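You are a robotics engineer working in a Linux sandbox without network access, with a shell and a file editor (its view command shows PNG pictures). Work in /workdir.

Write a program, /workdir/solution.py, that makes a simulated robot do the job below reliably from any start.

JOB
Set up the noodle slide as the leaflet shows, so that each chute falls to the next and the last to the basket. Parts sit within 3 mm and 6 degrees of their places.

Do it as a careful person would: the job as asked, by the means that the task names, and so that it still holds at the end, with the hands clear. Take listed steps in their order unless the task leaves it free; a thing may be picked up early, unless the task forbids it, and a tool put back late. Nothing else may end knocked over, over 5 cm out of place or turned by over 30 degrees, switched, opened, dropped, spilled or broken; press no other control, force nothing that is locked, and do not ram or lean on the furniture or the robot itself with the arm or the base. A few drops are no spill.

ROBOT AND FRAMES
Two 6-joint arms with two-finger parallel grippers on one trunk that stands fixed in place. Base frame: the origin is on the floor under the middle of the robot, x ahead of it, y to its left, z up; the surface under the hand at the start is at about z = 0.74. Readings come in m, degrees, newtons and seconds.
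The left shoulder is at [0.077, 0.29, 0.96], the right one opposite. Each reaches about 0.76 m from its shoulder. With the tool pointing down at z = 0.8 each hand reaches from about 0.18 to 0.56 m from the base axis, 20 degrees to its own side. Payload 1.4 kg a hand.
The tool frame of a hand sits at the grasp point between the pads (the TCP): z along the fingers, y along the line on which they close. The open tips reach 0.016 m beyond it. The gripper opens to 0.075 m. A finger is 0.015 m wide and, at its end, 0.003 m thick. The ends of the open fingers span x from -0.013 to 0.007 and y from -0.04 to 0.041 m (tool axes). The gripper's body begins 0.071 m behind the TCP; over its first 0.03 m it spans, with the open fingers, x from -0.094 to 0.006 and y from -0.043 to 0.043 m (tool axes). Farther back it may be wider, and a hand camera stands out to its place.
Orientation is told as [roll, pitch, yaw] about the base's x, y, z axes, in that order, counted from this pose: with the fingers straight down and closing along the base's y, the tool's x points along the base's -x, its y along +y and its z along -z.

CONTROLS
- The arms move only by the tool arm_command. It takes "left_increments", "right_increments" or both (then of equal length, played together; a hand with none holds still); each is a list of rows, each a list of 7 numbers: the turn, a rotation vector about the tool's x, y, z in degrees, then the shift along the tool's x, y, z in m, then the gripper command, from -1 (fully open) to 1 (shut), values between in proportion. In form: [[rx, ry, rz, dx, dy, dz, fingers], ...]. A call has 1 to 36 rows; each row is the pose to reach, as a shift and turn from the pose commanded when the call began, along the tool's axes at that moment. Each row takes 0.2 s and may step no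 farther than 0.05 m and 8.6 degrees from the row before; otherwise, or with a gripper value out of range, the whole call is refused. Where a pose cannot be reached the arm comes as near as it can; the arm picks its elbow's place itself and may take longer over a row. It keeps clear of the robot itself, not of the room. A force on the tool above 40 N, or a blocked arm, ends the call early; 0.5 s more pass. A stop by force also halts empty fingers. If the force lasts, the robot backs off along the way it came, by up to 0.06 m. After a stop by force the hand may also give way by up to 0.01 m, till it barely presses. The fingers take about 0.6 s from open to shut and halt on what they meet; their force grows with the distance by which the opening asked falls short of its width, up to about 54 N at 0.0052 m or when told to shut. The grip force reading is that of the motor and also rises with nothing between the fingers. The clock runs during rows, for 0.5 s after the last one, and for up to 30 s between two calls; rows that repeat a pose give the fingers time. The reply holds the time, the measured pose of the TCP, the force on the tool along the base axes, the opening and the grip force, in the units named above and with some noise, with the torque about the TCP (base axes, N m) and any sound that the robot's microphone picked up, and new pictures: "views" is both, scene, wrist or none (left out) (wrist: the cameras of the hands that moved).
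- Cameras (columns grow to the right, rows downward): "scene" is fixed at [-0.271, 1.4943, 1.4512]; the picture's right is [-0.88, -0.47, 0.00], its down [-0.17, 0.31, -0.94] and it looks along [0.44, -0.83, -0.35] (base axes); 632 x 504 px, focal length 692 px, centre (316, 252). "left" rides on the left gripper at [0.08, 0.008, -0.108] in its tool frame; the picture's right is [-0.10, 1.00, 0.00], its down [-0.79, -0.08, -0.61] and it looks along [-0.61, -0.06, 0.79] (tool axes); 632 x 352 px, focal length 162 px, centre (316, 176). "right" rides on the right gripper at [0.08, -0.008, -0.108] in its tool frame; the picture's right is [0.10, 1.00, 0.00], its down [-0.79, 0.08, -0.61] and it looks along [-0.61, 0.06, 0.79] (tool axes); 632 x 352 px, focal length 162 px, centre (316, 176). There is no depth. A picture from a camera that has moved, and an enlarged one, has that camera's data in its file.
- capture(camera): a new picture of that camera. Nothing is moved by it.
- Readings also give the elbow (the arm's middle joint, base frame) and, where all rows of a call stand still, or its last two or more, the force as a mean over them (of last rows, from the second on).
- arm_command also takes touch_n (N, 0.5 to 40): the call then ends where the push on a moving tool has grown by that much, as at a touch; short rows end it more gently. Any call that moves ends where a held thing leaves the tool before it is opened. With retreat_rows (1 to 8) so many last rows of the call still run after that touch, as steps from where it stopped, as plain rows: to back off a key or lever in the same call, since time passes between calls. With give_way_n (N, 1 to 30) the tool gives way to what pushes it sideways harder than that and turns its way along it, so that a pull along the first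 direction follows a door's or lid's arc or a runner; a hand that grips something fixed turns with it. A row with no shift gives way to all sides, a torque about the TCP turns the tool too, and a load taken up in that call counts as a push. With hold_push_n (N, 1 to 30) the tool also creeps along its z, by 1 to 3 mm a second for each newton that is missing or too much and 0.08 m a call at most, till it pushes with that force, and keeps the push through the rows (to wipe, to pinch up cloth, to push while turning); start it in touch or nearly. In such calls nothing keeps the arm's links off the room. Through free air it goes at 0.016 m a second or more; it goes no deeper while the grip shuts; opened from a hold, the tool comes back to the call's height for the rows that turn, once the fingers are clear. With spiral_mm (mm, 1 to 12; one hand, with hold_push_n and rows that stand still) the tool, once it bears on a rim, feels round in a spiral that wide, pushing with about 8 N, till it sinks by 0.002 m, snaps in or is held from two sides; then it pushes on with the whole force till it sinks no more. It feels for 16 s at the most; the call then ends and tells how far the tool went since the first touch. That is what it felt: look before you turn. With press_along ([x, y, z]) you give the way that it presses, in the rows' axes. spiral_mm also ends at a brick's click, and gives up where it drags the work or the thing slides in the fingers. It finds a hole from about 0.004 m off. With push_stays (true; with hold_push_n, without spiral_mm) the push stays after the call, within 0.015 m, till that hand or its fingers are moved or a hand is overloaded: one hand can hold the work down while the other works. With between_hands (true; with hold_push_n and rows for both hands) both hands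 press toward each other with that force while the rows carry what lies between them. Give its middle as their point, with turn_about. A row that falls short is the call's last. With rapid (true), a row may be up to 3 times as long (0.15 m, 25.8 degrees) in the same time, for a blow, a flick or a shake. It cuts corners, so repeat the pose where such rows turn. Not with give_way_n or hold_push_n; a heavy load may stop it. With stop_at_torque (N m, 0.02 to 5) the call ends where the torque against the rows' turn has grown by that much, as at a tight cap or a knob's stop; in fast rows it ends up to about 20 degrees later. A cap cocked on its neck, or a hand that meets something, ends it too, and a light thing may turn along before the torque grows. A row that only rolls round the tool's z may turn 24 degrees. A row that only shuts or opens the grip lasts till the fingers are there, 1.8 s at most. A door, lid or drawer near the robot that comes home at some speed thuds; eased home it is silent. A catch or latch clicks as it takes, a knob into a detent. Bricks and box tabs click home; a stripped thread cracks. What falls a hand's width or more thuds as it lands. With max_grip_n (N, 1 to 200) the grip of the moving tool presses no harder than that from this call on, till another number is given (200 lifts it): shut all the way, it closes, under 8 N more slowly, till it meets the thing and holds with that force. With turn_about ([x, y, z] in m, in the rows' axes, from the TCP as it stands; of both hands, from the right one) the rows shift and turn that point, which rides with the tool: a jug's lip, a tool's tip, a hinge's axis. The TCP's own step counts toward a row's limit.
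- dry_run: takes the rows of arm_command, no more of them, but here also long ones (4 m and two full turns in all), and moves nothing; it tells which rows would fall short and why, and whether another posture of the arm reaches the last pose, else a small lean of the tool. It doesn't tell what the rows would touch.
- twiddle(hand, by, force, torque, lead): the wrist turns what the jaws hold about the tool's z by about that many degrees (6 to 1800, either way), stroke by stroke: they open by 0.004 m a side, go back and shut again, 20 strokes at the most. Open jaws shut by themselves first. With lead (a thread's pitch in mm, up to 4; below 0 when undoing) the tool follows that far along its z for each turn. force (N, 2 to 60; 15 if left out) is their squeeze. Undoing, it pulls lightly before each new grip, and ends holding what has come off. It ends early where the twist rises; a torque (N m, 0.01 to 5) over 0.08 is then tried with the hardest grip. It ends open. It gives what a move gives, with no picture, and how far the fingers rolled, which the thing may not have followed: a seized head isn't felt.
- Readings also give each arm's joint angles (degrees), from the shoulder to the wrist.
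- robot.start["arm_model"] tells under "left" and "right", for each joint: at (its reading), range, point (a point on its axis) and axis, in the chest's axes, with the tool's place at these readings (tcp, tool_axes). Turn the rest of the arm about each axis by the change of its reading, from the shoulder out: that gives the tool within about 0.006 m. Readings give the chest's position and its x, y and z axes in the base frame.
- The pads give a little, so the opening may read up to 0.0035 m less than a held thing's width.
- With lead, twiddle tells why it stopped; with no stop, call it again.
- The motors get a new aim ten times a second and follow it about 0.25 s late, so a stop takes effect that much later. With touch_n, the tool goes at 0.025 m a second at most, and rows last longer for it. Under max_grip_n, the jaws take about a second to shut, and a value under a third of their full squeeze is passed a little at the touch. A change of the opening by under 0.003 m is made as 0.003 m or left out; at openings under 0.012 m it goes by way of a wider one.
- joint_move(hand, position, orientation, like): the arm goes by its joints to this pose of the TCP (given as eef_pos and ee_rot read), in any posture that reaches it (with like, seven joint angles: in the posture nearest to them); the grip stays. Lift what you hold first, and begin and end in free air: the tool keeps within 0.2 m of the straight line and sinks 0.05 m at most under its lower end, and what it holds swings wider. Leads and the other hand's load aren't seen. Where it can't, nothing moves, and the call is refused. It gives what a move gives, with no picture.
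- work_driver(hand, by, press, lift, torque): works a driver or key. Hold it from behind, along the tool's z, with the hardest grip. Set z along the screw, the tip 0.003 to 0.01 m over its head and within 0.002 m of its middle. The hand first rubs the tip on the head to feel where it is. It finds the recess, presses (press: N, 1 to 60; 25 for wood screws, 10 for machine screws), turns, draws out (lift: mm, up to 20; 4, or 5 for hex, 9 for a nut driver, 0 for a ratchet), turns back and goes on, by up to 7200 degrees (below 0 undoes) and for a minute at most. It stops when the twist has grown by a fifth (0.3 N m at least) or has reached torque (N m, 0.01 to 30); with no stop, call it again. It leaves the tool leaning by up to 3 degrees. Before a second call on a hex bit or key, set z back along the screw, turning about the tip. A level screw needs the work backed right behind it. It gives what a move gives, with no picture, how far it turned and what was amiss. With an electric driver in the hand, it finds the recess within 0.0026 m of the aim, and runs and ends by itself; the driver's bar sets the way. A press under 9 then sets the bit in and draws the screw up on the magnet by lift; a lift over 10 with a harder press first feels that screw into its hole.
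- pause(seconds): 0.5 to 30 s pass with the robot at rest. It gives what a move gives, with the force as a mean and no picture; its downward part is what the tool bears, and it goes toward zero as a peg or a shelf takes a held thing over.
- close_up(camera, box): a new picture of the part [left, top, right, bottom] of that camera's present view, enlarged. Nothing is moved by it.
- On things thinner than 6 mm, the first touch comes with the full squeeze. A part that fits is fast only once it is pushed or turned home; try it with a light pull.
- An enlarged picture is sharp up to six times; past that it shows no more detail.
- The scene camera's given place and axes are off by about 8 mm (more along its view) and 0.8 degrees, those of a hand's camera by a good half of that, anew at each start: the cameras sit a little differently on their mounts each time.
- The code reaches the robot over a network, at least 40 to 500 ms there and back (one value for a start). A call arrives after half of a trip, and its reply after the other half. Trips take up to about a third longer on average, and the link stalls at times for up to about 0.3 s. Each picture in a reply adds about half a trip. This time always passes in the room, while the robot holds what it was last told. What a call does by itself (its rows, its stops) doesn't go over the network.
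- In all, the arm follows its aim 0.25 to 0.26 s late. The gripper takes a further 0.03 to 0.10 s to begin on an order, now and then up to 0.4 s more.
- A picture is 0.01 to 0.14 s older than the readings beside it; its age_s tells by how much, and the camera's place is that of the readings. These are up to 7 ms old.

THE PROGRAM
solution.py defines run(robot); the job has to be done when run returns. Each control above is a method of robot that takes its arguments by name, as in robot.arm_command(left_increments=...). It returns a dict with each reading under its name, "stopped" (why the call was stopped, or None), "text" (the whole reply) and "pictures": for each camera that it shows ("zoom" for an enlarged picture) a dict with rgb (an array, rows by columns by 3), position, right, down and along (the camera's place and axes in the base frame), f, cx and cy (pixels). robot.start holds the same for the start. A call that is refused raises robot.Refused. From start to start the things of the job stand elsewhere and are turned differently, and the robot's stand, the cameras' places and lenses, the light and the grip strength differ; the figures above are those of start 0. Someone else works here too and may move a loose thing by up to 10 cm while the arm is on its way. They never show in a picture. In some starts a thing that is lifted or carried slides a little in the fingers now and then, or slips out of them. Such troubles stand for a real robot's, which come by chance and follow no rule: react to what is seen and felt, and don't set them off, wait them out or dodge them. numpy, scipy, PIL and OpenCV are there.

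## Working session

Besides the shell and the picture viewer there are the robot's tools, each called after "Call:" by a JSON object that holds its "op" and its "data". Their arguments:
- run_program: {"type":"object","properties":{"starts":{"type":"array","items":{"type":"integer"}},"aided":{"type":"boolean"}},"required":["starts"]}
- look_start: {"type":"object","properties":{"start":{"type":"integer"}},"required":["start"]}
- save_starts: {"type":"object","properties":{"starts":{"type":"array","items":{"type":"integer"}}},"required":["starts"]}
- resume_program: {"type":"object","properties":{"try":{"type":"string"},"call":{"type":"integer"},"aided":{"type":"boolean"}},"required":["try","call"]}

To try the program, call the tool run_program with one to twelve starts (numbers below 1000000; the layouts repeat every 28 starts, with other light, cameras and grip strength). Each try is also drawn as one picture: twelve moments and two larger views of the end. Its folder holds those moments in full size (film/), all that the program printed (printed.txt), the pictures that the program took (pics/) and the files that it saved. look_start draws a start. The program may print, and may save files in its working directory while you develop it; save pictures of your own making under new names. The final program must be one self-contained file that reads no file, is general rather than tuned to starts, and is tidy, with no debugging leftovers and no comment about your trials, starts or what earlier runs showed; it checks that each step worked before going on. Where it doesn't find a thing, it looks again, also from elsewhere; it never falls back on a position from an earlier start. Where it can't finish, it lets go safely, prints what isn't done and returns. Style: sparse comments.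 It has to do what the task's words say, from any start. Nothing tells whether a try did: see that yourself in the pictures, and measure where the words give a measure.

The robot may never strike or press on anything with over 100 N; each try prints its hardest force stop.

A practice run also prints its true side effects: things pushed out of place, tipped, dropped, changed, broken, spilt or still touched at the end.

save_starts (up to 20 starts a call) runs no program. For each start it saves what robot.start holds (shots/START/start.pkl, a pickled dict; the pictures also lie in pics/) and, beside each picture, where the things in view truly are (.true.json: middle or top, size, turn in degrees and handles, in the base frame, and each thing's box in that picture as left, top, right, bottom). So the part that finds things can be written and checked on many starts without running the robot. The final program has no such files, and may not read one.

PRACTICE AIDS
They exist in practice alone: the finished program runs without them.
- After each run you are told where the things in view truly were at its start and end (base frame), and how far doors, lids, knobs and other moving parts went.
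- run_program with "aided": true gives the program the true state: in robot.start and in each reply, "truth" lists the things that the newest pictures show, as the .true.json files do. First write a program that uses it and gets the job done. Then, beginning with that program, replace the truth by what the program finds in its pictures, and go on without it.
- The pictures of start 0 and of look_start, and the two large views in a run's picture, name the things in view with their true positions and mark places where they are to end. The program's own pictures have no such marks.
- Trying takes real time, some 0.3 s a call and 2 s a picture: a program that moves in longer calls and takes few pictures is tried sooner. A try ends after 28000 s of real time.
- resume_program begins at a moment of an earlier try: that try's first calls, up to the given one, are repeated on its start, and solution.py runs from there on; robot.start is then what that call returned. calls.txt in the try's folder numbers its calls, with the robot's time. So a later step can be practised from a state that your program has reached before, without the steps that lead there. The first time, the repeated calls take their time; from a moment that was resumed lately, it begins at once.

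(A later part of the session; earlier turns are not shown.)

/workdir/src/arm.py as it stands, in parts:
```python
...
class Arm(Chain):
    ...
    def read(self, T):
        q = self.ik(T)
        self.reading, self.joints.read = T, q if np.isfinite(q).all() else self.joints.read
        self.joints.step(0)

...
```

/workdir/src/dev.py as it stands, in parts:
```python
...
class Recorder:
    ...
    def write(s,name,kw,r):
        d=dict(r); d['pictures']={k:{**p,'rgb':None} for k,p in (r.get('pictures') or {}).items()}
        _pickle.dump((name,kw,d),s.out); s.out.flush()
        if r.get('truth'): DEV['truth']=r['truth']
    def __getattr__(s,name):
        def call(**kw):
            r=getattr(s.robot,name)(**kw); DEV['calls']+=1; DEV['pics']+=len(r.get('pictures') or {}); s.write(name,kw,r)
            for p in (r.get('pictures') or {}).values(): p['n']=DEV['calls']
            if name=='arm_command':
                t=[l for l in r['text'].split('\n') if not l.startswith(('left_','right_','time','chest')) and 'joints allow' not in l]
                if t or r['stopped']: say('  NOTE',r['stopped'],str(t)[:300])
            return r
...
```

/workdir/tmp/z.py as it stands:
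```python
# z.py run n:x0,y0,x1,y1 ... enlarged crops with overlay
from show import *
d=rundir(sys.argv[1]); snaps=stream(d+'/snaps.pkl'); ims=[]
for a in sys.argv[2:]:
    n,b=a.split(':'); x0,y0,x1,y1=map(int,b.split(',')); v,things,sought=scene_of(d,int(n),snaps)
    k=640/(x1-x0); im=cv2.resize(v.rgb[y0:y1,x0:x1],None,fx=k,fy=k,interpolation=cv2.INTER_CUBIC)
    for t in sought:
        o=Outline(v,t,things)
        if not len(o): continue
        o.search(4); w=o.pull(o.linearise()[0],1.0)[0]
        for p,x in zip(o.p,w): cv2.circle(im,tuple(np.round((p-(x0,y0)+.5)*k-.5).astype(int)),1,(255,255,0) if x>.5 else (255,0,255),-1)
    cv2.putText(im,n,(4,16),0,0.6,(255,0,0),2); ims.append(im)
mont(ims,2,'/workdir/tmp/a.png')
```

```bash
cd /workdir; for s in 0 1 4 5 9 13; do echo == $s $(tail -1 runs/019_start$s/log.txt | cut -c1-20); grep -B1 -E 'SETBACK|GONE|NOTE|LAG' runs/019_start$s/log.txt | grep -v '^--' | cut -c1-130; done
```

```text
== 0 [428 p179 674s] SETB
[88 p37 154s]   pressed [ 1.2  1.7 15.3  0.3  0.2  0.1]
[89 p37 156s] SETBACK the pump did not go in
[236 p89 317s]   inspect 0.51 172 [-1.9 -0.1  0.4 -0.4  0.3 -0.2] (441 -302 747 y-0 t1) ERR(0 -1 2 y0 t1/0)
[236 p89 317s] SETBACK the post is not where it was
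[268 p104 378s]   inspect 0.53 169 [-0.6  0.9 -0.3  0.2 -1.   0.7] (443 -301 746 y0 t1) ERR(1 -0 1 y1 t1/0)
[268 p104 378s] SETBACK the post is not where it was
[300 p119 438s]   inspect 0.46 155 [-1.3  0.8 -0.1  0.3 -0.6 -0.8] (442 -301 746 y-0 t1) ERR(0 -0 1 y0 t1/0)
[300 p119 438s] SETBACK the post is not where it was
[332 p134 503s]   inspect 0.53 136 [-0.8  2.7  0.5  0.2  0.4 -1.1] (516 -268 747 y49 t0) ERR(-1 1 2 y0 t0/0)
[332 p134 503s] SETBACK the post is not where it was
[364 p149 561s]   inspect 0.47 159 [-0.8  1.3 -0.2  0.3 -0.9 -1.4] (443 -300 746 y-0 t1) ERR(1 0 1 y0 t1/0)
[364 p149 561s] SETBACK the post is not where it was
[396 p164 616s]   inspect 0.52 133 [-0.9  2.4  1.   0.4  0.3 -0.5] (517 -268 747 y49 t0) ERR(-0 1 2 y1 t0/0)
[396 p164 616s] SETBACK the post is not where it was
[428 p179 674s]   inspect 0.55 133 [-0.5  2.6  0.7  0.4  0.4 -0.2] (516 -267 747 y49 t0) ERR(-0 1 2 y1 t0/0)
[428 p179 674s] SETBACK the post is not where it was
== 1 [281 p124 540s] SETB
[99 p39 168s]   close 0.17 223 [ 1.6 -1.1  0.5 -0.1  0.1 -0.5] (552 573 748 y89 t1) ERR(-56 23 3 y-4 t1/0)
[99 p39 168s] SETBACK the basket is not seen clearly
[101 p40 170s]   inspect 0.21 267 [-2.4 -0.8  0.1 -0.8  0.4  3.2] (551 569 748 y93 t1) ERR(-56 19 3 y0 t1/0)
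[101 p40 170s] SETBACK the basket is not where it was
[131 p54 215s] find riser 0.82(591 -277 746 y-4 t0)* 0.52(720 -156 738 y11 t1)
[131 p54 223s] SETBACK no basket within reach
[161 p68 275s] find riser 0.83(591 -278 746 y3 t0)* 0.50(713 -154 737 y3 t1)
[161 p68 284s] SETBACK no basket within reach
[191 p82 334s] find riser 0.85(590 -277 747 y-2 t0)*
[191 p82 342s] SETBACK no basket within reach
[221 p96 399s] find riser 0.84(590 -278 747 y-0 t0)* 0.51(721 -157 738 y-7 t2) 0.60(824 247 741 y-2 t0)
[221 p96 409s] SETBACK no basket within reach
[251 p110 467s] find riser 0.86(590 -278 747 y-4 t0)* 0.48(712 -158 739 y-8 t2) 0.49(715 -154 737 y1 t1)
[251 p110 477s] SETBACK no basket within reach
[281 p124 532s] find riser 0.84(590 -278 747 y2 t0)*
[281 p124 540s] SETBACK no basket within reach
== 4 [512 p202 782s] SETB
[124 p48 205s]   pressed [ 0.1 -1.6 12.6 -0.2 -0.4 -0.2]
[125 p48 207s] SETBACK the basket did not go in
[206 p77 303s]   pressed [ 0.1 -2.   6.4 -3.6 -0.3  0.6]
[207 p77 305s] SETBACK the cup did not go in
[330 p118 453s]   inspect 0.48 160 [-2.3 -0.4  0.2 -0.1  0.2 -1.1] (439 -305 747 y-0 t0) ERR(-4 0 2 y-0 t0/0)
[330 p118 453s] SETBACK the post is not where it was
[362 p133 516s]   inspect 0.48 162 [-2.3  0.7  0.4  0.3  0.4 -1.8] (439 -305 747 y-0 t0) ERR(-4 1 2 y-0 t0/0)
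[362 p133 516s] SETBACK the post is not where it was
[394 p148 576s]   inspect 0.48 162 [-2.2  0.8  0.7  0.2  0.4 -1.4] (439 -305 747 y-0 t0) ERR(-4 1 2 y-0 t0/0)
[394 p148 576s] SETBACK the post is not where it was
[426 p163 632s]   inspect 0.49 159 [-2.1  1.   0.7  0.3  0.4 -1.1] (439 -304 747 y-0 t0) ERR(-4 1 2 y-0 t0/0)
[426 p163 632s] SETBACK the post is not where it was
[458 p178 691s]   inspect 0.48 164 [-1.4  0.2  0.4 -0.3 -0.1 -2.4] (440 -305 746 y-1 t1) ERR(-3 1 1 y-1 t1/0)
[458 p178 691s] SETBACK the post is not where it was
[511 p202 779s]   pressed [ 5.1  3.  12.6  0.7 -1.5  0.3]
[512 p202 782s] SETBACK the post did not go in
== 5 [587 p218 753s] SETB
[101 p40 151s]   close 0.15 242 [-1.8  3.  -0.7 -0.2  0.4  0.1] (510 485 744 y92 t1) ERR(9 27 -1 y-1 t1/0)
[101 p40 151s] SETBACK the basket is not seen clearly
[103 p41 153s]   inspect 0.52 269 [ 5.5  5.9  1.1 -0.2  0.7  0.3] (507 492 746 y92 t1) ERR(6 34 1 y-1 t1/0)
[103 p41 153s] SETBACK the basket is not where it was
[260 p98 331s]   seated? dish [ 0.7 -0.6  5.8  3.6 -3.  -1.7] 0.75 307 ERR(-1 -2 2 y-7 t5/11)
[260 p98 331s] SETBACK the dish is not seated
[292 p107 365s]   seated? dish [ 1.1  1.7  5.   6.  -3.1 -0.7] 0.82 242 ERR(-0 -1 1 y6 t7/12)
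[292 p107 365s] SETBACK the dish is not seated
[304 p112 378s]   rehearse 17.5 [ 14.7 -11.4  15.3  -2.5  -3.9   0.1] False [-6.5  4.  -0.8]
[305 p112 379s]   NOTE stopped in row 11 (left hand): the force on the tool passed its limit at 40 N (the readings are from after 
[305 p112 379s] SETBACK stopped in row 11 (left hand): the force on the tool passed its limit at 40 N (the readings are from after
[305 p112 379s]   go left 1 0.02 (493 83 815 y94 t174)
[306 p112 382s]   NOTE None ['stops so far: 1, the hardest at 40 N']
[309 p115 384s]   measured 0.84/468 0.88/844 [-0.2 -0.2  0.8 -1.4  0.2 -0.1] [0.1 0.1 0.1 0.2 0.2 1.1] ERR(-0 -0 0 y6 t1/1)
[310 p115 386s]   NOTE None ['stops so far: 1, the hardest at 40 N']
[310 p115 386s]   rehearse 17.5 [-0.1  1.  19.9  0.3 -0.3 -0.7] False [-0.9  0.8  1. ]
[311 p115 387s]   NOTE None ['stops so far: 1, the hardest at 40 N']
[313 p117 388s]   measured 0.50/369 0.93/479 [ 1.2 -0.5  1.2 -2.5 -7.4 -0.6] [0.2 0.1 0.1 0.3 0.2 1.2] ERR(-0 -1 2 y5 t8/0)
[314 p117 391s]   NOTE None ['stops so far: 1, the hardest at 40 N']
[314 p117 391s]   rehearse 12.5 [-0.9 -1.1 10.6  4.6 -0.1  0.7] False [-5.1  3.2  0.8]
[315 p117 393s]   NOTE None ['stops so far: 1, the hardest at 40 N']
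[315 p117 393s]   rehearse 12.5 [ 1.3  1.2 11.9  2.1 -0.4  0.8] False [ 0.8 -1.1  1.1]
[316 p117 394s]   NOTE None ['stops so far: 1, the hardest at 40 N']
[316 p117 394s]   rehearse 12.5 [ 0.2  0.8 12.6  0.6 -0.3  0.6] False [ 0.4 -0.2  0.6]
[317 p117 396s]   NOTE None ['stops so far: 1, the hardest at 40 N']
[317 p117 396s]   rehearse 12.5 [ 0.   0.3 12.2  0.1 -0.2  0. ] True [-5.3  2.9 -0.3]
[318 p117 396s]   NOTE None ['stops so far: 1, the hardest at 40 N']
[318 p117 396s]   creep 9.5 [-0.8  0.3  8.3  0.  -0.   0.1] [-6.1  2.3 -0.8]
[319 p117 397s]   NOTE None ['stops so far: 1, the hardest at 40 N']
[319 p117 397s]   step 6.5 [ 0.1  0.4  6.1 -0.  -0.1  0.1] [-2.2  0.8  1.6]
[320 p117 398s]   NOTE None ['stops so far: 1, the hardest at 40 N']
[320 p117 398s]   step 3.5 [-0.1 -0.6  5.2 -0.  -0.1 -0. ] [-0.7  0.4  4.9]
[321 p117 398s]   NOTE None ['stops so far: 1, the hardest at 40 N']
[323 p119 400s]   pressed [-0.  -0.6  3.  -0.8 -0.1  0.2]
[324 p119 400s]   NOTE None ['stops so far: 1, the hardest at 40 N']
[325 p119 401s]   NOTE None ['stops so far: 1, the hardest at 40 N']
[327 p121 405s]   go left 2 0.02 (350 435 1173 y25 t105)
[328 p121 408s]   NOTE None ['stops so far: 1, the hardest at 40 N']
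[328 p121 408s]   go right 1 0.02 (421 -290 880 y2 t180)
[329 p121 409s]   NOTE None ['stops so far: 1, the hardest at 40 N']
[330 p122 409s]   inspect 0.48 164 [-1.   0.9  0.3  0.1 -0.8 -1.3] (440 -289 747 y1 t1) ERR(-2 1 2 y-1 t1/0)
[330 p122 409s] SETBACK the post is not where it was
[330 p122 409s]   go left 1 0.02 (350 435 1173 y25 t105)
[331 p122 410s]   NOTE None ['stops so far: 1, the hardest at 40 N']
[331 p122 410s]   go right 1 0.02 (350 -435 1173 y-25 t105)
[332 p122 411s]   NOTE None ['stops so far: 1, the hardest at 40 N']
[333 p123 412s]   go left 1 0.02 (320 50 1010 y0 t165)
[334 p123 413s]   NOTE None ['stops so far: 1, the hardest at 40 N']
[335 p124 413s]   go left 1 0.02 (448 147 1010 y0 t165)
[336 p124 414s]   NOTE None ['stops so far: 1, the hardest at 40 N']
[337 p125 415s]   go left 1 0.02 (319 244 1010 y0 t165)
[338 p125 416s]   NOTE None ['stops so far: 1, the hardest at 40 N']
[339 p126 416s]   go left 1 0.02 (498 343 1010 y-0 t165)
[340 p126 417s]   NOTE None ['stops so far: 1, the hardest at 40 N']
[341 p127 417s]   go left 1 0.02 (359 410 1010 y0 t165)
[342 p127 418s]   NOTE None ['stops so far: 1, the hardest at 40 N']
[343 p128 419s]   go left 1 0.02 (476 496 1010 y0 t159)
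[344 p128 420s]   NOTE None ['stops so far: 1, the hardest at 40 N']
[345 p129 420s]   go left 1 0.02 (350 435 1173 y25 t105)
[346 p129 421s]   NOTE None ['stops so far: 1, the hardest at 40 N']
[346 p129 421s]   go right 1 0.02 (312 -82 1010 y-0 t165)
[347 p129 423s]   NOTE None ['stops so far: 1, the hardest at 40 N']
[348 p130 423s]   go right 1 0.02 (479 -149 1010 y-0 t162)
[349 p130 424s]   NOTE None ['stops so far: 1, the hardest at 40 N']
[350 p131 425s]   go right 1 0.02 (367 -267 1010 y-0 t165)
[351 p131 425s]   NOTE None ['stops so far: 1, the hardest at 40 N']
[352 p132 426s]   go right 1 0.02 (485 -347 1010 y-0 t165)
[353 p132 427s]   NOTE None ['stops so far: 1, the hardest at 40 N']
[354 p133 427s]   go right 1 0.02 (312 -446 1010 y-0 t165)
[355 p133 428s]   NOTE None ['stops so far: 1, the hardest at 40 N']
[356 p134 429s]   go right 1 0.02 (471 -529 1010 y0 t159)
[357 p134 429s]   NOTE None ['stops so far: 1, the hardest at 40 N']
[358 p135 430s]   go right 1 0.02 (350 -435 1173 y-25 t105)
[359 p135 431s]   NOTE None ['stops so far: 1, the hardest at 40 N']
[360 p136 433s]   seated? cup [0.2 2.4 1.7 4.9 0.9 0.7] 0.88 548 ERR(-1 -1 0 y1 t5/5)
[360 p136 433s] GONE cup 0.88 548
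[360 p136 465s]   go right 1 0.02 (485 -288 880 y2 t168)
[361 p136 471s]   NOTE None ['stops so far: 1, the hardest at 40 N']
[362 p137 475s]   go right 2 0.02 (501 -267 824 y-89 t158)
[363 p137 477s]   NOTE None ['stops so far: 1, the hardest at 40 N']
[364 p138 478s]   close 0.7 132 [ 0.   1.3 -1.   0.   0.9 -0.4] (503 -286 746 y2 t1) ERR(-2 1 1 y-0 t1/0)
[365 p138 479s]   NOTE None ['stops so far: 1, the hardest at 40 N']
[366 p138 480s]   NOTE None ['stops so far: 1, the hardest at 40 N']
[366 p138 480s]   reach [ 5.6 -2.4  1.1 -0.4 -0.2  0.2] [-0.8 -0.8 -1.4  0.2  0.3 -0.2]
[367 p138 480s]   NOTE None ['stops so far: 1, the hardest at 40 N']
[368 p139 481s]   gripped 0.54 [ 2.   0.1 -1.8 -1.1  0.2 -0.7] [0.3 0.7 0.3 0.4 0.3 0.8]
[369 p139 482s]   NOTE None ['stops so far: 1, the hardest at 40 N']
[369 p139 482s]   go right 3 0.02 (415 82 820 y4 t158)
[370 p139 485s]   NOTE None ['stops so far: 1, the hardest at 40 N']
[373 p142 487s]   measured 0.80/284 0.93/933 [ 0.9 -0.2 -0.8  0.3  0.3  0.1] [0.2 0.1 0.1 0.3 0.2 0.6] ERR(0 0 1 y-0 t0/0)
[374 p142 489s]   NOTE None ['stops so far: 1, the hardest at 40 N']
[374 p142 489s]   rehearse 22.0 [-7.6 -0.7 22.3  0.   0.8  0.8] False [ 0.2 -0.3  0.8]
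[375 p142 490s]   NOTE None ['stops so far: 1, the hardest at 40 N']
[375 p142 490s]   rehearse 17.0 [-1.4  1.2 16.8 -0.1  0.4  0. ] False [ 0.7 -0.2  1.1]
[376 p142 492s]   NOTE None ['stops so far: 1, the hardest at 40 N']
[378 p144 493s]   measured 0.62/212 0.95/530 [ 0.  -0.   0.  -0.1  0.   0. ] [0.2 0.1 0.1 0.3 0.2 0.6] ERR(0 -1 0 y0 t0/1)
[379 p144 495s]   NOTE None ['stops so far: 1, the hardest at 40 N']
[379 p144 495s]   rehearse 17.0 [ 1.3 -0.2 19.  -0.1 -0.1 -0.2] False [ 0.4 -0.2  2. ]
[380 p144 497s]   NOTE None ['stops so far: 1, the hardest at 40 N']
[380 p144 497s]   rehearse 17.0 [ 0.3 -0.5 17.3 -0.  -0.1 -0.2] True [0.  0.3 1.1]
[381 p144 498s]   NOTE None ['stops so far: 1, the hardest at 40 N']
[381 p144 498s]   creep 14.0 [ 0.7 -0.7 13.8 -0.  -0.1 -0.3] [ 0.1 -0.4  1.5]
[382 p144 498s]   NOTE None ['stops so far: 1, the hardest at 40 N']
[382 p144 498s]   step 11.0 [-0.1 -0.1 11.3 -0.1  0.  -0.3] [-1.6  0.2  3. ]
[383 p144 499s]   NOTE None ['stops so far: 1, the hardest at 40 N']
[383 p144 499s]   step 8.0 [-0.4  0.2  7.2 -0.   0.  -0.3] [0.3 0.1 1.8]
[384 p144 500s]   NOTE None ['stops so far: 1, the hardest at 40 N']
[384 p144 500s]   step 5.0 [-0.1 -0.1  4.8 -0.  -0.1 -0.4] [ 0.5 -0.6  1.6]
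[385 p144 501s]   NOTE None ['stops so far: 1, the hardest at 40 N']
[385 p144 501s]   step 2.0 [-0.  -0.1  2.6 -0.  -0.1 -0.4] [-1.6  0.5  1.8]
[386 p144 501s]   NOTE None ['stops so far: 1, the hardest at 40 N']
[386 p144 501s]   step -1.0 [-0.2 -0.3  0.6 -0.  -0.1 -0.5] [-1.   1.2  5.8]
[387 p144 502s]   NOTE None ['stops so far: 1, the hardest at 40 N']
[387 p144 502s]   step -4.0 [-0.5 -0.1 -0.1 -0.   0.  -0.4] [ 0.2  1.4 10.6]
[388 p144 503s]   NOTE None ['stops so far: 1, the hardest at 40 N']
[389 p144 503s]   NOTE None ['stops so far: 1, the hardest at 40 N']
[391 p146 509s]   go right 2 0.02 (350 -435 1173 y-25 t105)
[392 p146 511s]   NOTE None ['stops so far: 1, the hardest at 40 N']
[392 p146 511s]   go left 1 0.02 (425 -154 880 y-51 t150)
[393 p146 513s]   NOTE None ['stops so far: 1, the hardest at 40 N']
[395 p148 517s]   go left 1 0.02 (417 -139 821 y-60 t142)
[396 p148 519s]   NOTE None ['stops so far: 1, the hardest at 40 N']
[397 p149 519s]   close 0.96 168 [0.1 0.9 0.2 0.2 0.1 0.6] (435 -170 750 y1 t1) ERR(-2 -1 5 y-1 t1/0)
[398 p149 520s]   NOTE None ['stops so far: 1, the hardest at 40 N']
[399 p149 521s]   NOTE None ['stops so far: 1, the hardest at 40 N']
[399 p149 521s]   reach [-1.2  1.5 -3.8  0.6  0.3  0.2] [ 0.7 -0.8  0.  -0.3 -0.2 -0.3]
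[400 p149 521s]   NOTE None ['stops so far: 1, the hardest at 40 N']
[401 p150 522s]   gripped 0.81 [-0.6 -0.1 -1.1  0.1 -1.1 -1.2] [0.2 0.3 0.2 0.3 0.2 0.9]
[402 p150 523s]   NOTE None ['stops so far: 1, the hardest at 40 N']
[402 p150 523s]   go left 3 0.02 (507 146 824 y-60 t142)
[403 p150 526s]   NOTE None ['stops so far: 1, the hardest at 40 N']
[406 p153 528s]   measured 0.88/298 0.92/828 [ 0.4 -0.  -0.5 -0.1  0.  -0.1] [0.1 0.2 0.1 0.2 0.1 0.7] ERR(0 -1 1 y-0 t0/0)
[407 p153 530s]   NOTE None ['stops so far: 1, the hardest at 40 N']
[407 p153 530s]   rehearse 22.0 [-1.7 -0.8 23.  -0.5  0.5  0. ] False [0.1 0.2 1.5]
[408 p153 531s]   NOTE None ['stops so far: 1, the hardest at 40 N']
[408 p153 531s]   rehearse 17.0 [ 0.4 -1.  17.7  0.   0.1  0.1] False [-0.1  0.1  1.1]
[409 p153 533s]   NOTE None ['stops so far: 1, the hardest at 40 N']
[411 p155 534s]   measured 0.72/220 0.93/460 [ 0.   0.   0.   0.  -0.1  0. ] [0.1 0.2 0.1 0.2 0.1 0.6] ERR(-0 -0 1 y0 t0/0)
[412 p155 535s]   NOTE None ['stops so far: 1, the hardest at 40 N']
[412 p155 535s]   rehearse 17.0 [-0.6  1.2 15.6  0.2  0.1  0.2] False [-0.1  0.5  1.5]
[413 p155 537s]   NOTE None ['stops so far: 1, the hardest at 40 N']
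[413 p155 537s]   rehearse 17.0 [ 0.3  1.2 15.9  0.2 -0.2 -0.1] False [-1.1 -0.3  1.9]
[414 p155 539s]   NOTE None ['stops so far: 1, the hardest at 40 N']
[414 p155 539s]   rehearse 17.0 [ 1.3  0.9 17.5  0.2 -0.1 -0.1] False [-1.7  0.9  0.9]
[415 p155 540s]   NOTE None ['stops so far: 1, the hardest at 40 N']
[415 p155 540s]   rehearse 17.0 [-1.4 -0.1 16.9  0.1 -0.2 -0.3] False [0.2 0.4 1.9]
[416 p155 542s]   NOTE None ['stops so far: 1, the hardest at 40 N']
[416 p155 542s]   rehearse 17.0 [ 0.6 -1.2 16.8  0.1 -0.3 -0.2] False [-0.9  0.4  1.7]
[417 p155 544s]   NOTE None ['stops so far: 1, the hardest at 40 N']
[417 p155 544s]   rehearse 17.0 [ 0.7  0.7 18.   0.2  0.1 -0.1] True [-1.  -0.6  1.6]
[418 p155 544s]   NOTE None ['stops so far: 1, the hardest at 40 N']
[418 p155 544s]   creep 14.0 [ 1.   0.6 14.1  0.1  0.2 -0.2] [-0.7  0.2  2.1]
[419 p155 545s]   NOTE None ['stops so far: 1, the hardest at 40 N']
[419 p155 545s]   creep 11.0 [ 0.4  0.8 11.4  0.   0.1 -0.1] [-2.2 -0.1  2.1]
[420 p155 546s]   NOTE None ['stops so far: 1, the hardest at 40 N']
< truncated lines 209-239 >
...445 p164 575s]   rehearse 17.0 [ 1.2  0.5 16.9  0.2 -0.2 -0.1] False [-1.5 -1.   0.6]
[446 p164 577s]   NOTE None ['stops so far: 1, the hardest at 40 N']
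[448 p166 578s]   measured 0.75/142 0.91/225 [ 0.1 -0.1  0.   0.  -0.  -0.1] [0.2 0.3 0.2 0.2 0.4 0.6] ERR(0 -1 0 y0 t0/0)
[449 p166 580s]   NOTE None ['stops so far: 1, the hardest at 40 N']
[449 p166 580s]   rehearse 17.0 [ 1.5 -0.  17.7  0.2 -0.3 -0.2] False [-0.3 -0.9  1.5]
[450 p166 582s]   NOTE None ['stops so far: 1, the hardest at 40 N']
[450 p166 582s]   rehearse 17.0 [ 0.5 -0.9 16.2  0.1 -0.1 -0.1] False [-1.9 -0.3  1.3]
[451 p166 584s]   NOTE None ['stops so far: 1, the hardest at 40 N']
[451 p166 584s]   rehearse 17.0 [ 0.2 -0.2 17.  -0.   0.1 -0.1] True [-0.5  0.6  1.7]
[452 p166 585s]   NOTE None ['stops so far: 1, the hardest at 40 N']
[452 p166 585s]   creep 14.0 [ 0.   0.1 14.3 -0.   0.1 -0.1] [-0.3 -0.1  2. ]
[453 p166 586s]   NOTE None ['stops so far: 1, the hardest at 40 N']
[453 p166 586s]   creep 11.0 [-0.4  0.1 11.4 -0.   0.  -0.1] [ 0.  -0.2  1.3]
[454 p166 586s]   NOTE None ['stops so far: 1, the hardest at 40 N']
[454 p166 586s]   step 8.0 [-0.1  0.1  9.   0.1  0.1 -0.1] [-1.1 -0.1  4.9]
[455 p166 587s]   NOTE None ['stops so far: 1, the hardest at 40 N']
[455 p166 587s]   step 5.0 [ 0.1 -0.2  5.   0.1  0.1 -0.1] [-0.8 -0.1  1.4]
[456 p166 588s]   NOTE None ['stops so far: 1, the hardest at 40 N']
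[456 p166 588s]   step 2.0 [-0.2  0.1  2.3  0.1  0.1 -0.1] [-1.2 -0.7  2.4]
[457 p166 589s]   NOTE None ['stops so far: 1, the hardest at 40 N']
[457 p166 589s]   step -1.0 [-0.2  0.6 -0.8  0.1  0.  -0. ] [-1.9 -1.3  4.5]
[458 p166 590s]   NOTE None ['stops so far: 1, the hardest at 40 N']
[459 p166 591s]   NOTE None ['stops so far: 1, the hardest at 40 N']
[461 p168 592s]   go right 2 0.02 (350 -435 1173 y-25 t105)
[462 p168 595s]   NOTE None ['stops so far: 1, the hardest at 40 N']
[462 p168 595s]   go left 1 0.02 (480 318 880 y-178 t180)
[463 p168 596s]   NOTE None ['stops so far: 1, the hardest at 40 N']
[465 p170 598s]   go left 1 0.02 (500 323 842 y-126 t173)
[466 p170 600s]   NOTE None ['stops so far: 1, the hardest at 40 N']
[467 p171 600s]   close 0.93 260 [-0.3  0.1 -0.5  0.1 -0.5 -0.2] (496 317 745 y-88 t2) ERR(-1 -3 -0 y-0 t2/0)
[468 p171 601s]   NOTE None ['stops so far: 1, the hardest at 40 N']
[469 p171 602s]   NOTE None ['stops so far: 1, the hardest at 40 N']
[469 p171 602s]   reach [-0.7 -1.2 -1.  -0.3  0.1 -0.3] [ 0.2 -1.2  0.7 -0.4  0.  -0.2]
[470 p171 603s]   NOTE None ['stops so far: 1, the hardest at 40 N']
[471 p172 604s]   gripped 0.87 [ 0.1 -1.5 -0.8  1.8 -0.  -0.4] [0.2 1.  0.5 1.3 0.3 0.2]
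[472 p172 605s]   NOTE None ['stops so far: 1, the hardest at 40 N']
[472 p172 606s]   go left 2 0.02 (413 82 887 y-120 t173)
[473 p172 609s]   NOTE None ['stops so far: 1, the hardest at 40 N']
[476 p175 611s]   measured 0.77/1013 0.89/106 0.96/448 [-0.  -0.  -0.   0.4  0.  -0.1] [0.4 0.4 0.2 0.5 0.2 0.6] ERR(-0 -1 1 y-1 t
[477 p175 612s]   NOTE None ['stops so far: 1, the hardest at 40 N']
[477 p175 612s]   rehearse 22.0 [ 1.1  1.5 22.7  0.1 -0.4 -0.6] False [-1.4  0.2  1.1]
[478 p175 614s]   NOTE None ['stops so far: 1, the hardest at 40 N']
[478 p175 614s]   rehearse 17.0 [ 0.3 -1.  18.6 -0.1  0.1  0. ] False [-1.4 -0.2  1.6]
[479 p175 616s]   NOTE None ['stops so far: 1, the hardest at 40 N']
[481 p177 617s]   measured 0.78/710 0.88/59 0.95/259 [ 0.  -0.  -0.1 -0.1  0.2  0.1] [0.4 0.3 0.2 0.4 0.2 0.6] ERR(-0 -0 1 y0 t0/1
[482 p177 618s]   NOTE None ['stops so far: 1, the hardest at 40 N']
[482 p177 618s]   creep 14.0 [-0.2 -0.2 14.  -0.2  0.1  0.1] [-0.1  1.2  1.1]
[483 p177 619s]   NOTE None ['stops so far: 1, the hardest at 40 N']
[483 p177 619s]   step 11.0 [-1.4  0.2 10.4 -0.2  0.2  0.1] [-1.3  0.7  0. ]
[484 p177 620s]   NOTE None ['stops so far: 1, the hardest at 40 N']
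[484 p177 620s]   step 8.0 [-0.8 -0.6  8.3 -0.2  0.1  0.1] [-0.6  1.5  0.8]
[485 p177 621s]   NOTE None ['stops so far: 1, the hardest at 40 N']
[485 p177 621s]   step 5.0 [-0.5 -0.7  5.6 -0.3  0.1  0.1] [-0.4  0.7  0.9]
[486 p177 621s]   NOTE None ['stops so far: 1, the hardest at 40 N']
[486 p177 621s]   step 2.0 [-0.6 -0.7  2.1 -0.2  0.1  0.2] [0.  0.5 0.5]
[487 p177 622s]   NOTE None ['stops so far: 1, the hardest at 40 N']
[487 p177 622s]   step -1.0 [-0.8 -0.6  0.2 -0.2  0.1  0.2] [ 0.3 -0.5  5.3]
[488 p177 623s]   NOTE None ['stops so far: 1, the hardest at 40 N']
[489 p177 624s]   NOTE None ['stops so far: 1, the hardest at 40 N']
[491 p179 627s]   go left 1 0.02 (427 -214 880 y-54 t141)
[492 p179 628s]   NOTE None ['stops so far: 1, the hardest at 40 N']
[494 p181 630s]   go left 1 0.02 (416 -197 818 y-59 t135)
[495 p181 632s]   NOTE None ['stops so far: 1, the hardest at 40 N']
[496 p182 632s]   close 0.91 170 [-0.4  2.4 -0.2  0.1  0.1 -0. ] (438 -231 751 y2 t1) ERR(-0 -3 6 y0 t1/0)
[497 p182 633s]   NOTE None ['stops so far: 1, the hardest at 40 N']
[498 p182 633s]   NOTE None ['stops so far: 1, the hardest at 40 N']
[498 p182 633s]   reach [-1.7  0.5 -3.9  0.9  0.3 -0.5] [-0.2 -1.7  1.6 -0.2  0.2  0.2]
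[499 p182 634s]   NOTE None ['stops so far: 1, the hardest at 40 N']
[499 p182 634s]   reach [-1.6  1.7 -5.   1.   0.1 -0.6] [ 0.3 -1.1  0.2  0.   0.1 -0.1]
[500 p182 635s]   NOTE None ['stops so far: 1, the hardest at 40 N']
[501 p183 635s]   gripped 0.86 [-1.5 -0.3 -1.2 -1.  -0.4 -0.4] [0.2 0.3 0.2 0.4 0.3 0.9]
[502 p183 637s]   NOTE None ['stops so far: 1, the hardest at 40 N']
[502 p183 637s]   go left 2 0.02 (506 147 875 y-57 t135)
[503 p183 640s]   NOTE None ['stops so far: 1, the hardest at 40 N']
[506 p186 642s]   measured 0.94/298 0.93/347 0.96/508 [ 0.3  0.  -0.2 -0.1 -0.1 -0.1] [0.1 0.2 0.1 0.3 0.2 0.9] ERR(1 -0 1 y-0 t1/
[507 p186 643s]   NOTE None ['stops so far: 1, the hardest at 40 N']
[507 p186 643s]   rehearse 22.0 [-0.9  1.8 23.1  0.4  0.4  0.7] False [ 0.4 -0.7  0.5]
[508 p186 645s]   NOTE None ['stops so far: 1, the hardest at 40 N']
[508 p186 645s]   rehearse 17.0 [ 0.5 -1.5 16.9 -0.3  0.2  0.1] False [-0.4 -0.1  1.8]
[509 p186 648s]   NOTE None ['stops so far: 1, the hardest at 40 N']
[511 p188 649s]   measured 0.94/233 0.88/272 0.96/314 [ 0. -0. -0. -0.  0. -0.] [0.1 0.2 0.1 0.3 0.1 0.7] ERR(0 -0 -0 y-0 t0/0)
[512 p188 650s]   NOTE None ['stops so far: 1, the hardest at 40 N']
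[512 p188 650s]   creep 14.0 [ 0.   0.2 13.3 -0.1  0.  -0.3] [-0.9 -0.6  2. ]
[513 p188 650s]   NOTE None ['stops so far: 1, the hardest at 40 N']
[513 p188 650s]   step 11.0 [ 0.4  0.3 10.8 -0.1  0.1 -0.2] [-0.9  0.1  2. ]
[514 p188 651s]   NOTE None ['stops so far: 1, the hardest at 40 N']
[514 p188 651s]   step 8.0 [ 0.3  0.4  8.3 -0.1  0.1 -0.3] [-0.9 -0.1  1.9]
[515 p188 652s]   NOTE None ['stops so far: 1, the hardest at 40 N']
[515 p188 652s]   step 5.0 [-0.2  0.6  4.7 -0.1  0.1 -0.3] [ 0.1 -0.9  2.3]
[516 p188 653s]   NOTE None ['stops so far: 1, the hardest at 40 N']
[516 p188 653s]   step 2.0 [-0.3  0.5  1.1 -0.2  0.2 -0.3] [-2.3  0.3  1.8]
[517 p188 654s]   NOTE None ['stops so far: 1, the hardest at 40 N']
[517 p188 654s]   step -1.0 [-0.1 -0.1 -0.5 -0.4 -0.1 -0.3] [ 0.2 -0.1  2.8]
[518 p188 654s]   NOTE None ['stops so far: 1, the hardest at 40 N']
[519 p188 655s]   NOTE None ['stops so far: 1, the hardest at 40 N']
[521 p190 657s]   go left 1 0.02 (350 435 1173 y25 t105)
[522 p190 659s]   NOTE None ['stops so far: 1, the hardest at 40 N']
[522 p190 659s]   go right 1 0.02 (508 -182 880 y15 t177)
[523 p190 660s]   NOTE None ['stops so far: 1, the hardest at 40 N']
[525 p192 662s]   go right 1 0.02 (474 -237 880 y90 t180)
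[526 p192 663s]   NOTE None ['stops so far: 1, the hardest at 40 N']
[527 p193 664s]   inspect 0.54 178 [-0.8  0.2  1.2  0.5  0.4 -2.4] (493 -234 748 y13 t0) ERR(0 -2 3 y-0 t0/0)
[527 p193 664s] SETBACK the post is not where it was
[527 p193 664s]   go left 1 0.02 (350 435 1173 y25 t105)
[528 p193 665s]   NOTE None ['stops so far: 1, the hardest at 40 N']
[528 p193 665s]   go right 1 0.02 (350 -435 1173 y-25 t105)
[529 p193 666s]   NOTE None ['stops so far: 1, the hardest at 40 N']
[530 p194 667s]   go left 1 0.02 (314 40 1010 y0 t165)
[531 p194 669s]   NOTE None ['stops so far: 1, the hardest at 40 N']
[532 p195 669s]   go left 1 0.02 (451 173 1010 y-0 t165)
[533 p195 670s]   NOTE None ['stops so far: 1, the hardest at 40 N']
[534 p196 671s]   go left 1 0.02 (336 237 1010 y0 t165)
[535 p196 672s]   NOTE None ['stops so far: 1, the hardest at 40 N']
[536 p197 672s]   go left 1 0.02 (495 353 1010 y0 t165)
[537 p197 674s]   NOTE None ['stops so far: 1, the hardest at 40 N']
[538 p198 674s]   go left 1 0.02 (342 404 1010 y-0 t165)
[539 p198 675s]   NOTE None ['stops so far: 1, the hardest at 40 N']
[540 p199 676s]   go left 1 0.02 (491 511 1010 y0 t156)
[541 p199 677s]   NOTE None ['stops so far: 1, the hardest at 40 N']
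[542 p200 677s]   go left 1 0.02 (350 435 1173 y25 t105)
[543 p200 679s]   NOTE None ['stops so far: 1, the hardest at 40 N']
[543 p200 679s]   go right 1 0.02 (348 -42 1010 y-0 t165)
[544 p200 680s]   NOTE None ['stops so far: 1, the hardest at 40 N']
[545 p201 681s]   go right 1 0.02 (474 -178 1010 y0 t165)
[546 p201 682s]   NOTE None ['stops so far: 1, the hardest at 40 N']
[547 p202 682s]   go right 1 0.02 (318 -254 1010 y-0 t165)
[548 p202 683s]   NOTE None ['stops so far: 1, the hardest at 40 N']
[549 p203 684s]   go right 1 0.02 (520 -306 1010 y-0 t162)
[550 p203 685s]   NOTE None ['stops so far: 1, the hardest at 40 N']
[551 p204 685s]   go right 1 0.02 (327 -410 1010 y0 t165)
[552 p204 686s]   NOTE None ['stops so far: 1, the hardest at 40 N']
[553 p205 687s]   go right 1 0.02 (479 -526 1010 y0 t156)
[554 p205 688s]   NOTE None ['stops so far: 1, the hardest at 40 N']
[555 p206 688s]   go right 1 0.02 (350 -435 1173 y-25 t105)
[556 p206 689s]   NOTE None ['stops so far: 1, the hardest at 40 N']
[557 p207 712s]   go right 1 0.02 (508 -181 880 y15 t177)
[558 p207 719s]   NOTE None ['stops so far: 1, the hardest at 40 N']
[559 p208 720s]   go right 1 0.02 (473 -237 880 y-166 t180)
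[560 p208 721s]   NOTE None ['stops so far: 1, the hardest at 40 N']
[561 p209 722s]   go right 1 0.02 (473 -270 813 y57 t136)
[562 p209 724s]   NOTE None ['stops so far: 1, the hardest at 40 N']
[563 p210 724s]   close 0.88 172 [-0.4 -1.3 -1.8  0.4 -0.   0.4] (492 -236 746 y13 t1) ERR(-2 -3 1 y-0 t0/0)
[564 p210 725s]   NOTE None ['stops so far: 1, the hardest at 40 N']
[565 p210 726s]   NOTE None ['stops so far: 1, the hardest at 40 N']
[565 p210 726s]   reach [ 7.2 -0.4  2.4  0.2 -0.6 -0.5] [-0.1 -0.1  0.8  0.2  0.1  0.1]
[566 p210 727s]   NOTE None ['stops so far: 1, the hardest at 40 N']
[567 p211 727s]   gripped 0.87 [-1.7 -0.1 -2.4 -0.7 -0.2 -0.8] [0.3 0.3 0.2 0.4 0.4 1.4]
[568 p211 728s]   NOTE None ['stops so far: 1, the hardest at 40 N']
[568 p211 729s]   go right 3 0.02 (574 55 874 y48 t136)
[569 p211 732s]   NOTE None ['stops so far: 1, the hardest at 40 N']
[572 p214 734s]   measured 0.96/247 0.78/309 0.98/359 [ 0.1 -0.  -0.2  0.  -0.3 -0. ] [0.2 0.3 0.1 0.4 0.3 1.3] ERR(0 -1 1 y-0 t1/
[573 p214 736s]   NOTE None ['stops so far: 1, the hardest at 40 N']
[573 p214 736s]   rehearse 22.0 [-7.7 -0.8 19.9 -0.5  0.6  0.3] False [0.2 1.1 1.3]
[574 p214 738s]   NOTE None ['stops so far: 1, the hardest at 40 N']
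[576 p216 739s]   measured 0.95/203 0.74/250 0.97/229 [-0.   0.   0.   0.1  0.   0. ] [0.1 0.3 0.1 0.4 0.3 1.2] ERR(0 -1 1 y-1 t0/
[577 p216 741s]   NOTE None ['stops so far: 1, the hardest at 40 N']
[577 p216 741s]   rehearse 17.0 [ 0.9 -0.9 16.8 -0.1  0.2 -0.1] False [-0.9  0.5  1.2]
[578 p216 742s]   NOTE None ['stops so far: 1, the hardest at 40 N']
[578 p216 742s]   rehearse 17.0 [-1.5 -1.5 14.  -0.   0.3 -0.1] False [2.9 2.9 0.4]
[579 p216 744s]   NOTE None ['stops so far: 1, the hardest at 40 N']
[579 p216 744s]   rehearse 17.0 [ 0.6  0.4 19.3  0.3 -0.2 -0. ] True [0.4 0.1 2.1]
[580 p216 745s]   NOTE None ['stops so far: 1, the hardest at 40 N']
[580 p216 745s]   creep 14.0 [ 0.2  0.1 16.   0.3 -0.1 -0. ] [-0.5 -0.3  1.1]
[581 p216 746s]   NOTE None ['stops so far: 1, the hardest at 40 N']
[581 p216 746s]   creep 11.0 [ 0.7  0.5 13.6  0.4 -0.1 -0. ] [-0.2  0.   1.6]
[582 p216 747s]   NOTE None ['stops so far: 1, the hardest at 40 N']
[582 p216 747s]   step 8.0 [ 1.   0.8 11.2  0.4 -0.1 -0. ] [-1.   0.3  0.4]
[583 p216 748s]   NOTE None ['stops so far: 1, the hardest at 40 N']
[583 p216 748s]   step 5.0 [ 2.5  2.6 11.3  0.8 -0.7  0. ] [0.  0.1 3.5]
[584 p216 749s]   NOTE None ['stops so far: 1, the hardest at 40 N']
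[586 p218 750s]   pressed [ 6.7  4.3 12.5  1.2 -1.7 -0.3]
[587 p218 753s]   NOTE None ['stops so far: 1, the hardest at 40 N']
[587 p218 753s] SETBACK the post did not go in
== 9 [631 p220 813s] SETB
[235 p85 325s]   seated? dish [-3.  -1.3  4.5 -4.2 11.1 -0.5] 0.88 360 ERR(-1 0 1 y-2 t12/12)
[235 p85 325s] SETBACK the dish is not seated
[424 p149 552s]   pressed [ 6.7 -0.6 12.3 -0.4 -2.2  0. ]
[425 p149 554s] SETBACK the post did not go in
[510 p177 654s]   seated? middle chute [ 2.4 -1.8 -0.6  0.1  0.2  0.2] 0.81 788 ERR(0 -1 1 y1 t0/0)
[510 p177 654s] SETBACK the chute is not seated
[538 p186 685s]   seated? middle chute [ 2.7 -1.9 -0.8  0.1  0.4 -0.2] 0.86 778 ERR(1 -1 0 y0 t0/0)
[538 p186 685s] SETBACK the chute is not seated
[568 p197 723s]   seated? middle chute [ 2.2 -2.  -0.7 -0.1 -0.3 -0.8] 0.85 775 ERR(0 -0 1 y1 t0/0)
[568 p197 723s] SETBACK the chute is not seated
[592 p206 754s]   pressed [ 4.7 -3.7 10.7 -0.4 -1.6  0.1]
[593 p206 757s] SETBACK the chute did not go in
[610 p213 780s]   pressed [ 4.8  0.4 10.8 -0.5 -3.2  0. ]
[611 p213 784s] SETBACK the chute did not go in
[630 p220 811s]   pressed [ 8.1 -3.4 10.8 -0.4 -3.9 -0.9]
[631 p220 813s] SETBACK the chute did not go in
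== 13 [664 p261 1040s] SET
[214 p82 309s]   inspect 0.52 174 [-2.5  0.1 -0.  -0.2  0.2  1.2] (428 -354 746 y0 t1) ERR(-6 1 1 y-0 t1/0)
[214 p82 309s] SETBACK the post is not where it was
[246 p97 372s]   inspect 0.5 133 [-1.3  2.3  0.1  0.2  0.4  0.2] (481 -364 746 y38 t1) ERR(-6 1 1 y1 t0/0)
[246 p97 372s] SETBACK the post is not where it was
[278 p112 444s]   inspect 0.53 156 [-2.4  0.8  0.6  0.   0.4  0.7] (429 -294 747 y-1 t1) ERR(-5 1 1 y-1 t0/0)
[278 p112 444s] SETBACK the post is not where it was
[310 p127 518s]   inspect 0.51 172 [-0.5  1.9 -0.6  0.4 -1.   0.2] (430 -353 746 y1 t1) ERR(-4 2 0 y0 t1/0)
[310 p127 518s] SETBACK the post is not where it was
[342 p142 581s]   inspect 0.51 159 [-2.5  1.8  0.2  0.2  0.2  1.7] (428 -292 746 y0 t1) ERR(-5 2 1 y-0 t0/0)
[342 p142 581s] SETBACK the post is not where it was
[374 p157 645s]   inspect 0.55 157 [-1.4  1.9 -0.1  0.2 -0.4  0.3] (429 -293 746 y0 t0) ERR(-4 2 1 y-0 t0/0)
[374 p157 645s] SETBACK the post is not where it was
[533 p215 865s]   inspect 0.48 129 [ 1.2  1.1 -0.6 -0.7 -1.3 -0. ] (483 -363 745 y37 t2) ERR(-3 0 0 y-0 t2/0)
[533 p215 865s] SETBACK the post is not where it was
[664 p261 1040s]   inspect 0.0 1 [ 0.  0.  0. -0. -0.  0.] (574 -491 745 y41 t0) ERR(-6 -1 1 y-1 t0/0)
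[664 p261 1040s] SETBACK the post is not where it was
```

```bash
cd /workdir && python3 - <<'E'
s=open('src/dev.py').read()
s=s.replace("and 'joints allow' not in l]","and 'joints allow' not in l and 'stops so far' not in l]")
open('src/dev.py','w').write(s)
E
cat > lg <<'E'
#!/bin/bash
# lg RUN:START from to [regex] : log lines by call number
d=runs/${1/:/_start}
awk -v a=$2 -v b=$3 '{n=substr($1,2)+0; if(n>=a&&n<=b)print}' /workdir/$d/log.txt | grep -v 'stops so far' | grep -E "${4:-.}" | sed -E 's/^\[([0-9]+) p[0-9]+ [0-9]+s\] +/\1 /; s/ +/ /g; s/\[ /[/g; s/ \]/]/g' | cut -c1-${W:-150} | head -${N:-45}
E
cat > sm <<'E'
#!/bin/bash
# sm RUN : setbacks of each start
for d in /workdir/runs/$1_start*; do echo "== ${d##*start} $(tail -1 $d/log.txt | cut -d']' -f1)] $(grep -E 'SETBACK|GONE|LAG|Error' $d/log.txt | sed -E 's/^\[([0-9]+) p[0-9]+ [0-9]+s\] +(SETBACK )?(the )?/\1 /' | cut -c1-50 | head -14 | tr '\n' ';')"; done
E
chmod +x lg sm
./lg 019:5 236 305 'PICK|close|gripped|measured|rehearse|creep|step|pressed|seated|put|go'; cd tmp; python3 z.py 019:0 236:150,20,480,330 332:150,20,480,330
```

```text
238 measured 0.86/495 0.92/824 [0. 0. -0.1 0. -0.3 0.2] [0.1 0.1 0.1 0.2 0.1 1.] ERR(-0 -1 1 y-4 t1/1)
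239 rehearse 17.5 [-1.2 -1.1 19.2 -0.3 0.1 -0.3] False [1. 0. 1.2]
240 rehearse 12.5 [0.7 -0.2 14.4 -0.1 0.1 -0.3] False [-0.8 0.3 1.3]
242 measured 0.46/363 0.93/441 [0.5 0.1 -2.6 -0.1 -7. -0.2] [0.2 0.1 0.1 0.2 0.2 1.1] ERR(-1 -2 -2 y-4 t7/1)
243 rehearse 12.5 [-0.2 1.8 13.4 4.4 -2. 0.] False [-3.4 1.5 0.]
244 rehearse 12.5 [1.9 2.5 12.6 2. -1.3 1.] False [-0.9 -0.8 0.6]
245 rehearse 12.5 [0.6 0.6 11.8 0.5 -0.4 0.1] False [-1. -0.1 1.7]
246 rehearse 12.5 [0.8 -0.1 14.1 0.2 -0.2 0.1] True [-0.9 -0.8 1.2]
247 creep 9.5 [0.7 -0.4 10. 0.2 -0.1 0.2] [-1. -0.2 0.9]
248 creep 6.5 [1.2 -0.2 8.9 0.2 -0.2 0.1] [0.1 0.5 1.3]
249 rehearse 12.5 [-1.9 1.1 9.2 0.3 0.1 0.1] False [2. -0.9 0.2]
250 rehearse 12.5 [1.1 -0.2 13.2 -0.1 0.1 0.2] False [-3.3 1.7 0.5]
251 rehearse 12.5 [-0.7 0.5 11.9 -0.1 0.2 0.1] True [0.7 -1.4 0.4]
252 creep 9.5 [-0.9 0.7 9.9 -0.1 0.1 0.2] [0.8 -0.9 -0.2]
253 creep 6.5 [-0.8 0.1 7.1 -0.1 0.2 0.1] [-5.4 2.1 -0.6]
254 step 3.5 [-0.5 0.4 4.5 -0.2 0. 0.2] [0.8 -1.3 0.7]
255 step 0.5 [-0.1 0.3 3.1 -0.2 0. 0.2] [0.6 -1.1 4.2]
256 step -2.5 [-0.5 -0. 1.6 -0.3 -0. 0.1] [3.4 -1.7 9.9]
260 seated? dish [0.7 -0.6 5.8 3.6 -3. -1.7] 0.75 307 ERR(-1 -2 2 y-7 t5/11)
260 SETBACK the dish is not seated
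260 PICK 4 dish left 0.14 (492 80 760 y-90 t5) lean 4.7 45.0 False
260 go left 1 0.02 (488 74 850 y36 t176)
262 close 0.72 203 [-1.3 1.2 -0.2 -0.2 -0.8 0.1] (493 81 760 y-90 t4) ERR(1 -1 2 y-7 t4/11)
266 gripped 0.58 [-0.6 -0.5 -0.9 -1.1 -0.8 -0.] [0.2 0.2 0.4 0.4 0.4 1.6]
267 put dish slot 0.74
267 go left 1 0.02 (492 82 815 y-60 t179)
271 measured 0.51/432 0.91/784 [-0.5 0.5 -5.2 1.8 -2.5 -0.1] [0.2 0.1 0.1 0.2 0.2 1.4] ERR(-0 -3 -4 y7 t3/9)
272 rehearse 17.5 [-0.9 -1.1 19.7 -0.3 0.3 -0.6] False [0.8 -0.5 0.4]
273 rehearse 12.5 [-0.5 0.5 12.1 -0.1 -0.1 -0.] False [-2.8 1.4 0.9]
275 measured 0.45/338 0.89/479 [3.9 0.9 -6.4 2.6 -14.2 -0.5] [0.2 0.2 0.1 0.2 0.3 1.4] ERR(-1 -4 -10 y6 t14/11)
276 rehearse 12.5 [-1.5 0.7 15.1 9.1 -3.3 0.3] False [-3.5 2.8 0.5]
277 rehearse 12.5 [2.1 4.1 14.3 3.7 -2. 1.2] False [-3.4 2.1 0.9]
278 rehearse 12.5 [-0.1 1. 10. 1.1 -0.4 0.1] False [2.7 -1.1 -0.6]
279 rehearse 12.5 [1.1 0. 13.4 0.2 -0.3 0.1] False [0.7 -0.5 0.1]
280 rehearse 12.5 [-0.2 0.9 13.8 0.2 -0. -0.1] False [-4.6 1.8 -0.1]
281 rehearse 12.5 [0.5 -0.4 12.7 0.1 -0.1 -0.1] True [0.3 -0.1 1.2]
282 creep 9.5 [0.3 -1.4 9.9 0.1 -0.2 -0.2] [-0.8 -0.1 1.9]
283 rehearse 12.5 [-0. 0.5 12.8 -0.1 0.1 0.1] True [-2.5 1.7 0.6]
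284 creep 9.5 [0.5 0.1 9.9 -0.1 0.1 0.1] [0.8 0.2 0.6]
285 creep 6.5 [0.5 0.1 7.3 -0.1 0.1 0.2] [-0.5 0. 1.3]
286 step 3.5 [0.9 0. 4.9 -0.1 0.1 0.2] [-0.1 0.2 1.5]
287 step 0.5 [0.8 0.3 2.1 -0.1 0.1 0.2] [-0.6 0.3 1.]
288 step -2.5 [0.6 -0.2 -1.9 -0.1 0.1 0.1] [0.1 -0.5 0.2]
292 seated? dish [1.1 1.7 5. 6. -3.1 -0.7] 0.82 242 ERR(-0 -1 1 y6 t7/12)
292 SETBACK the dish is not seated
```

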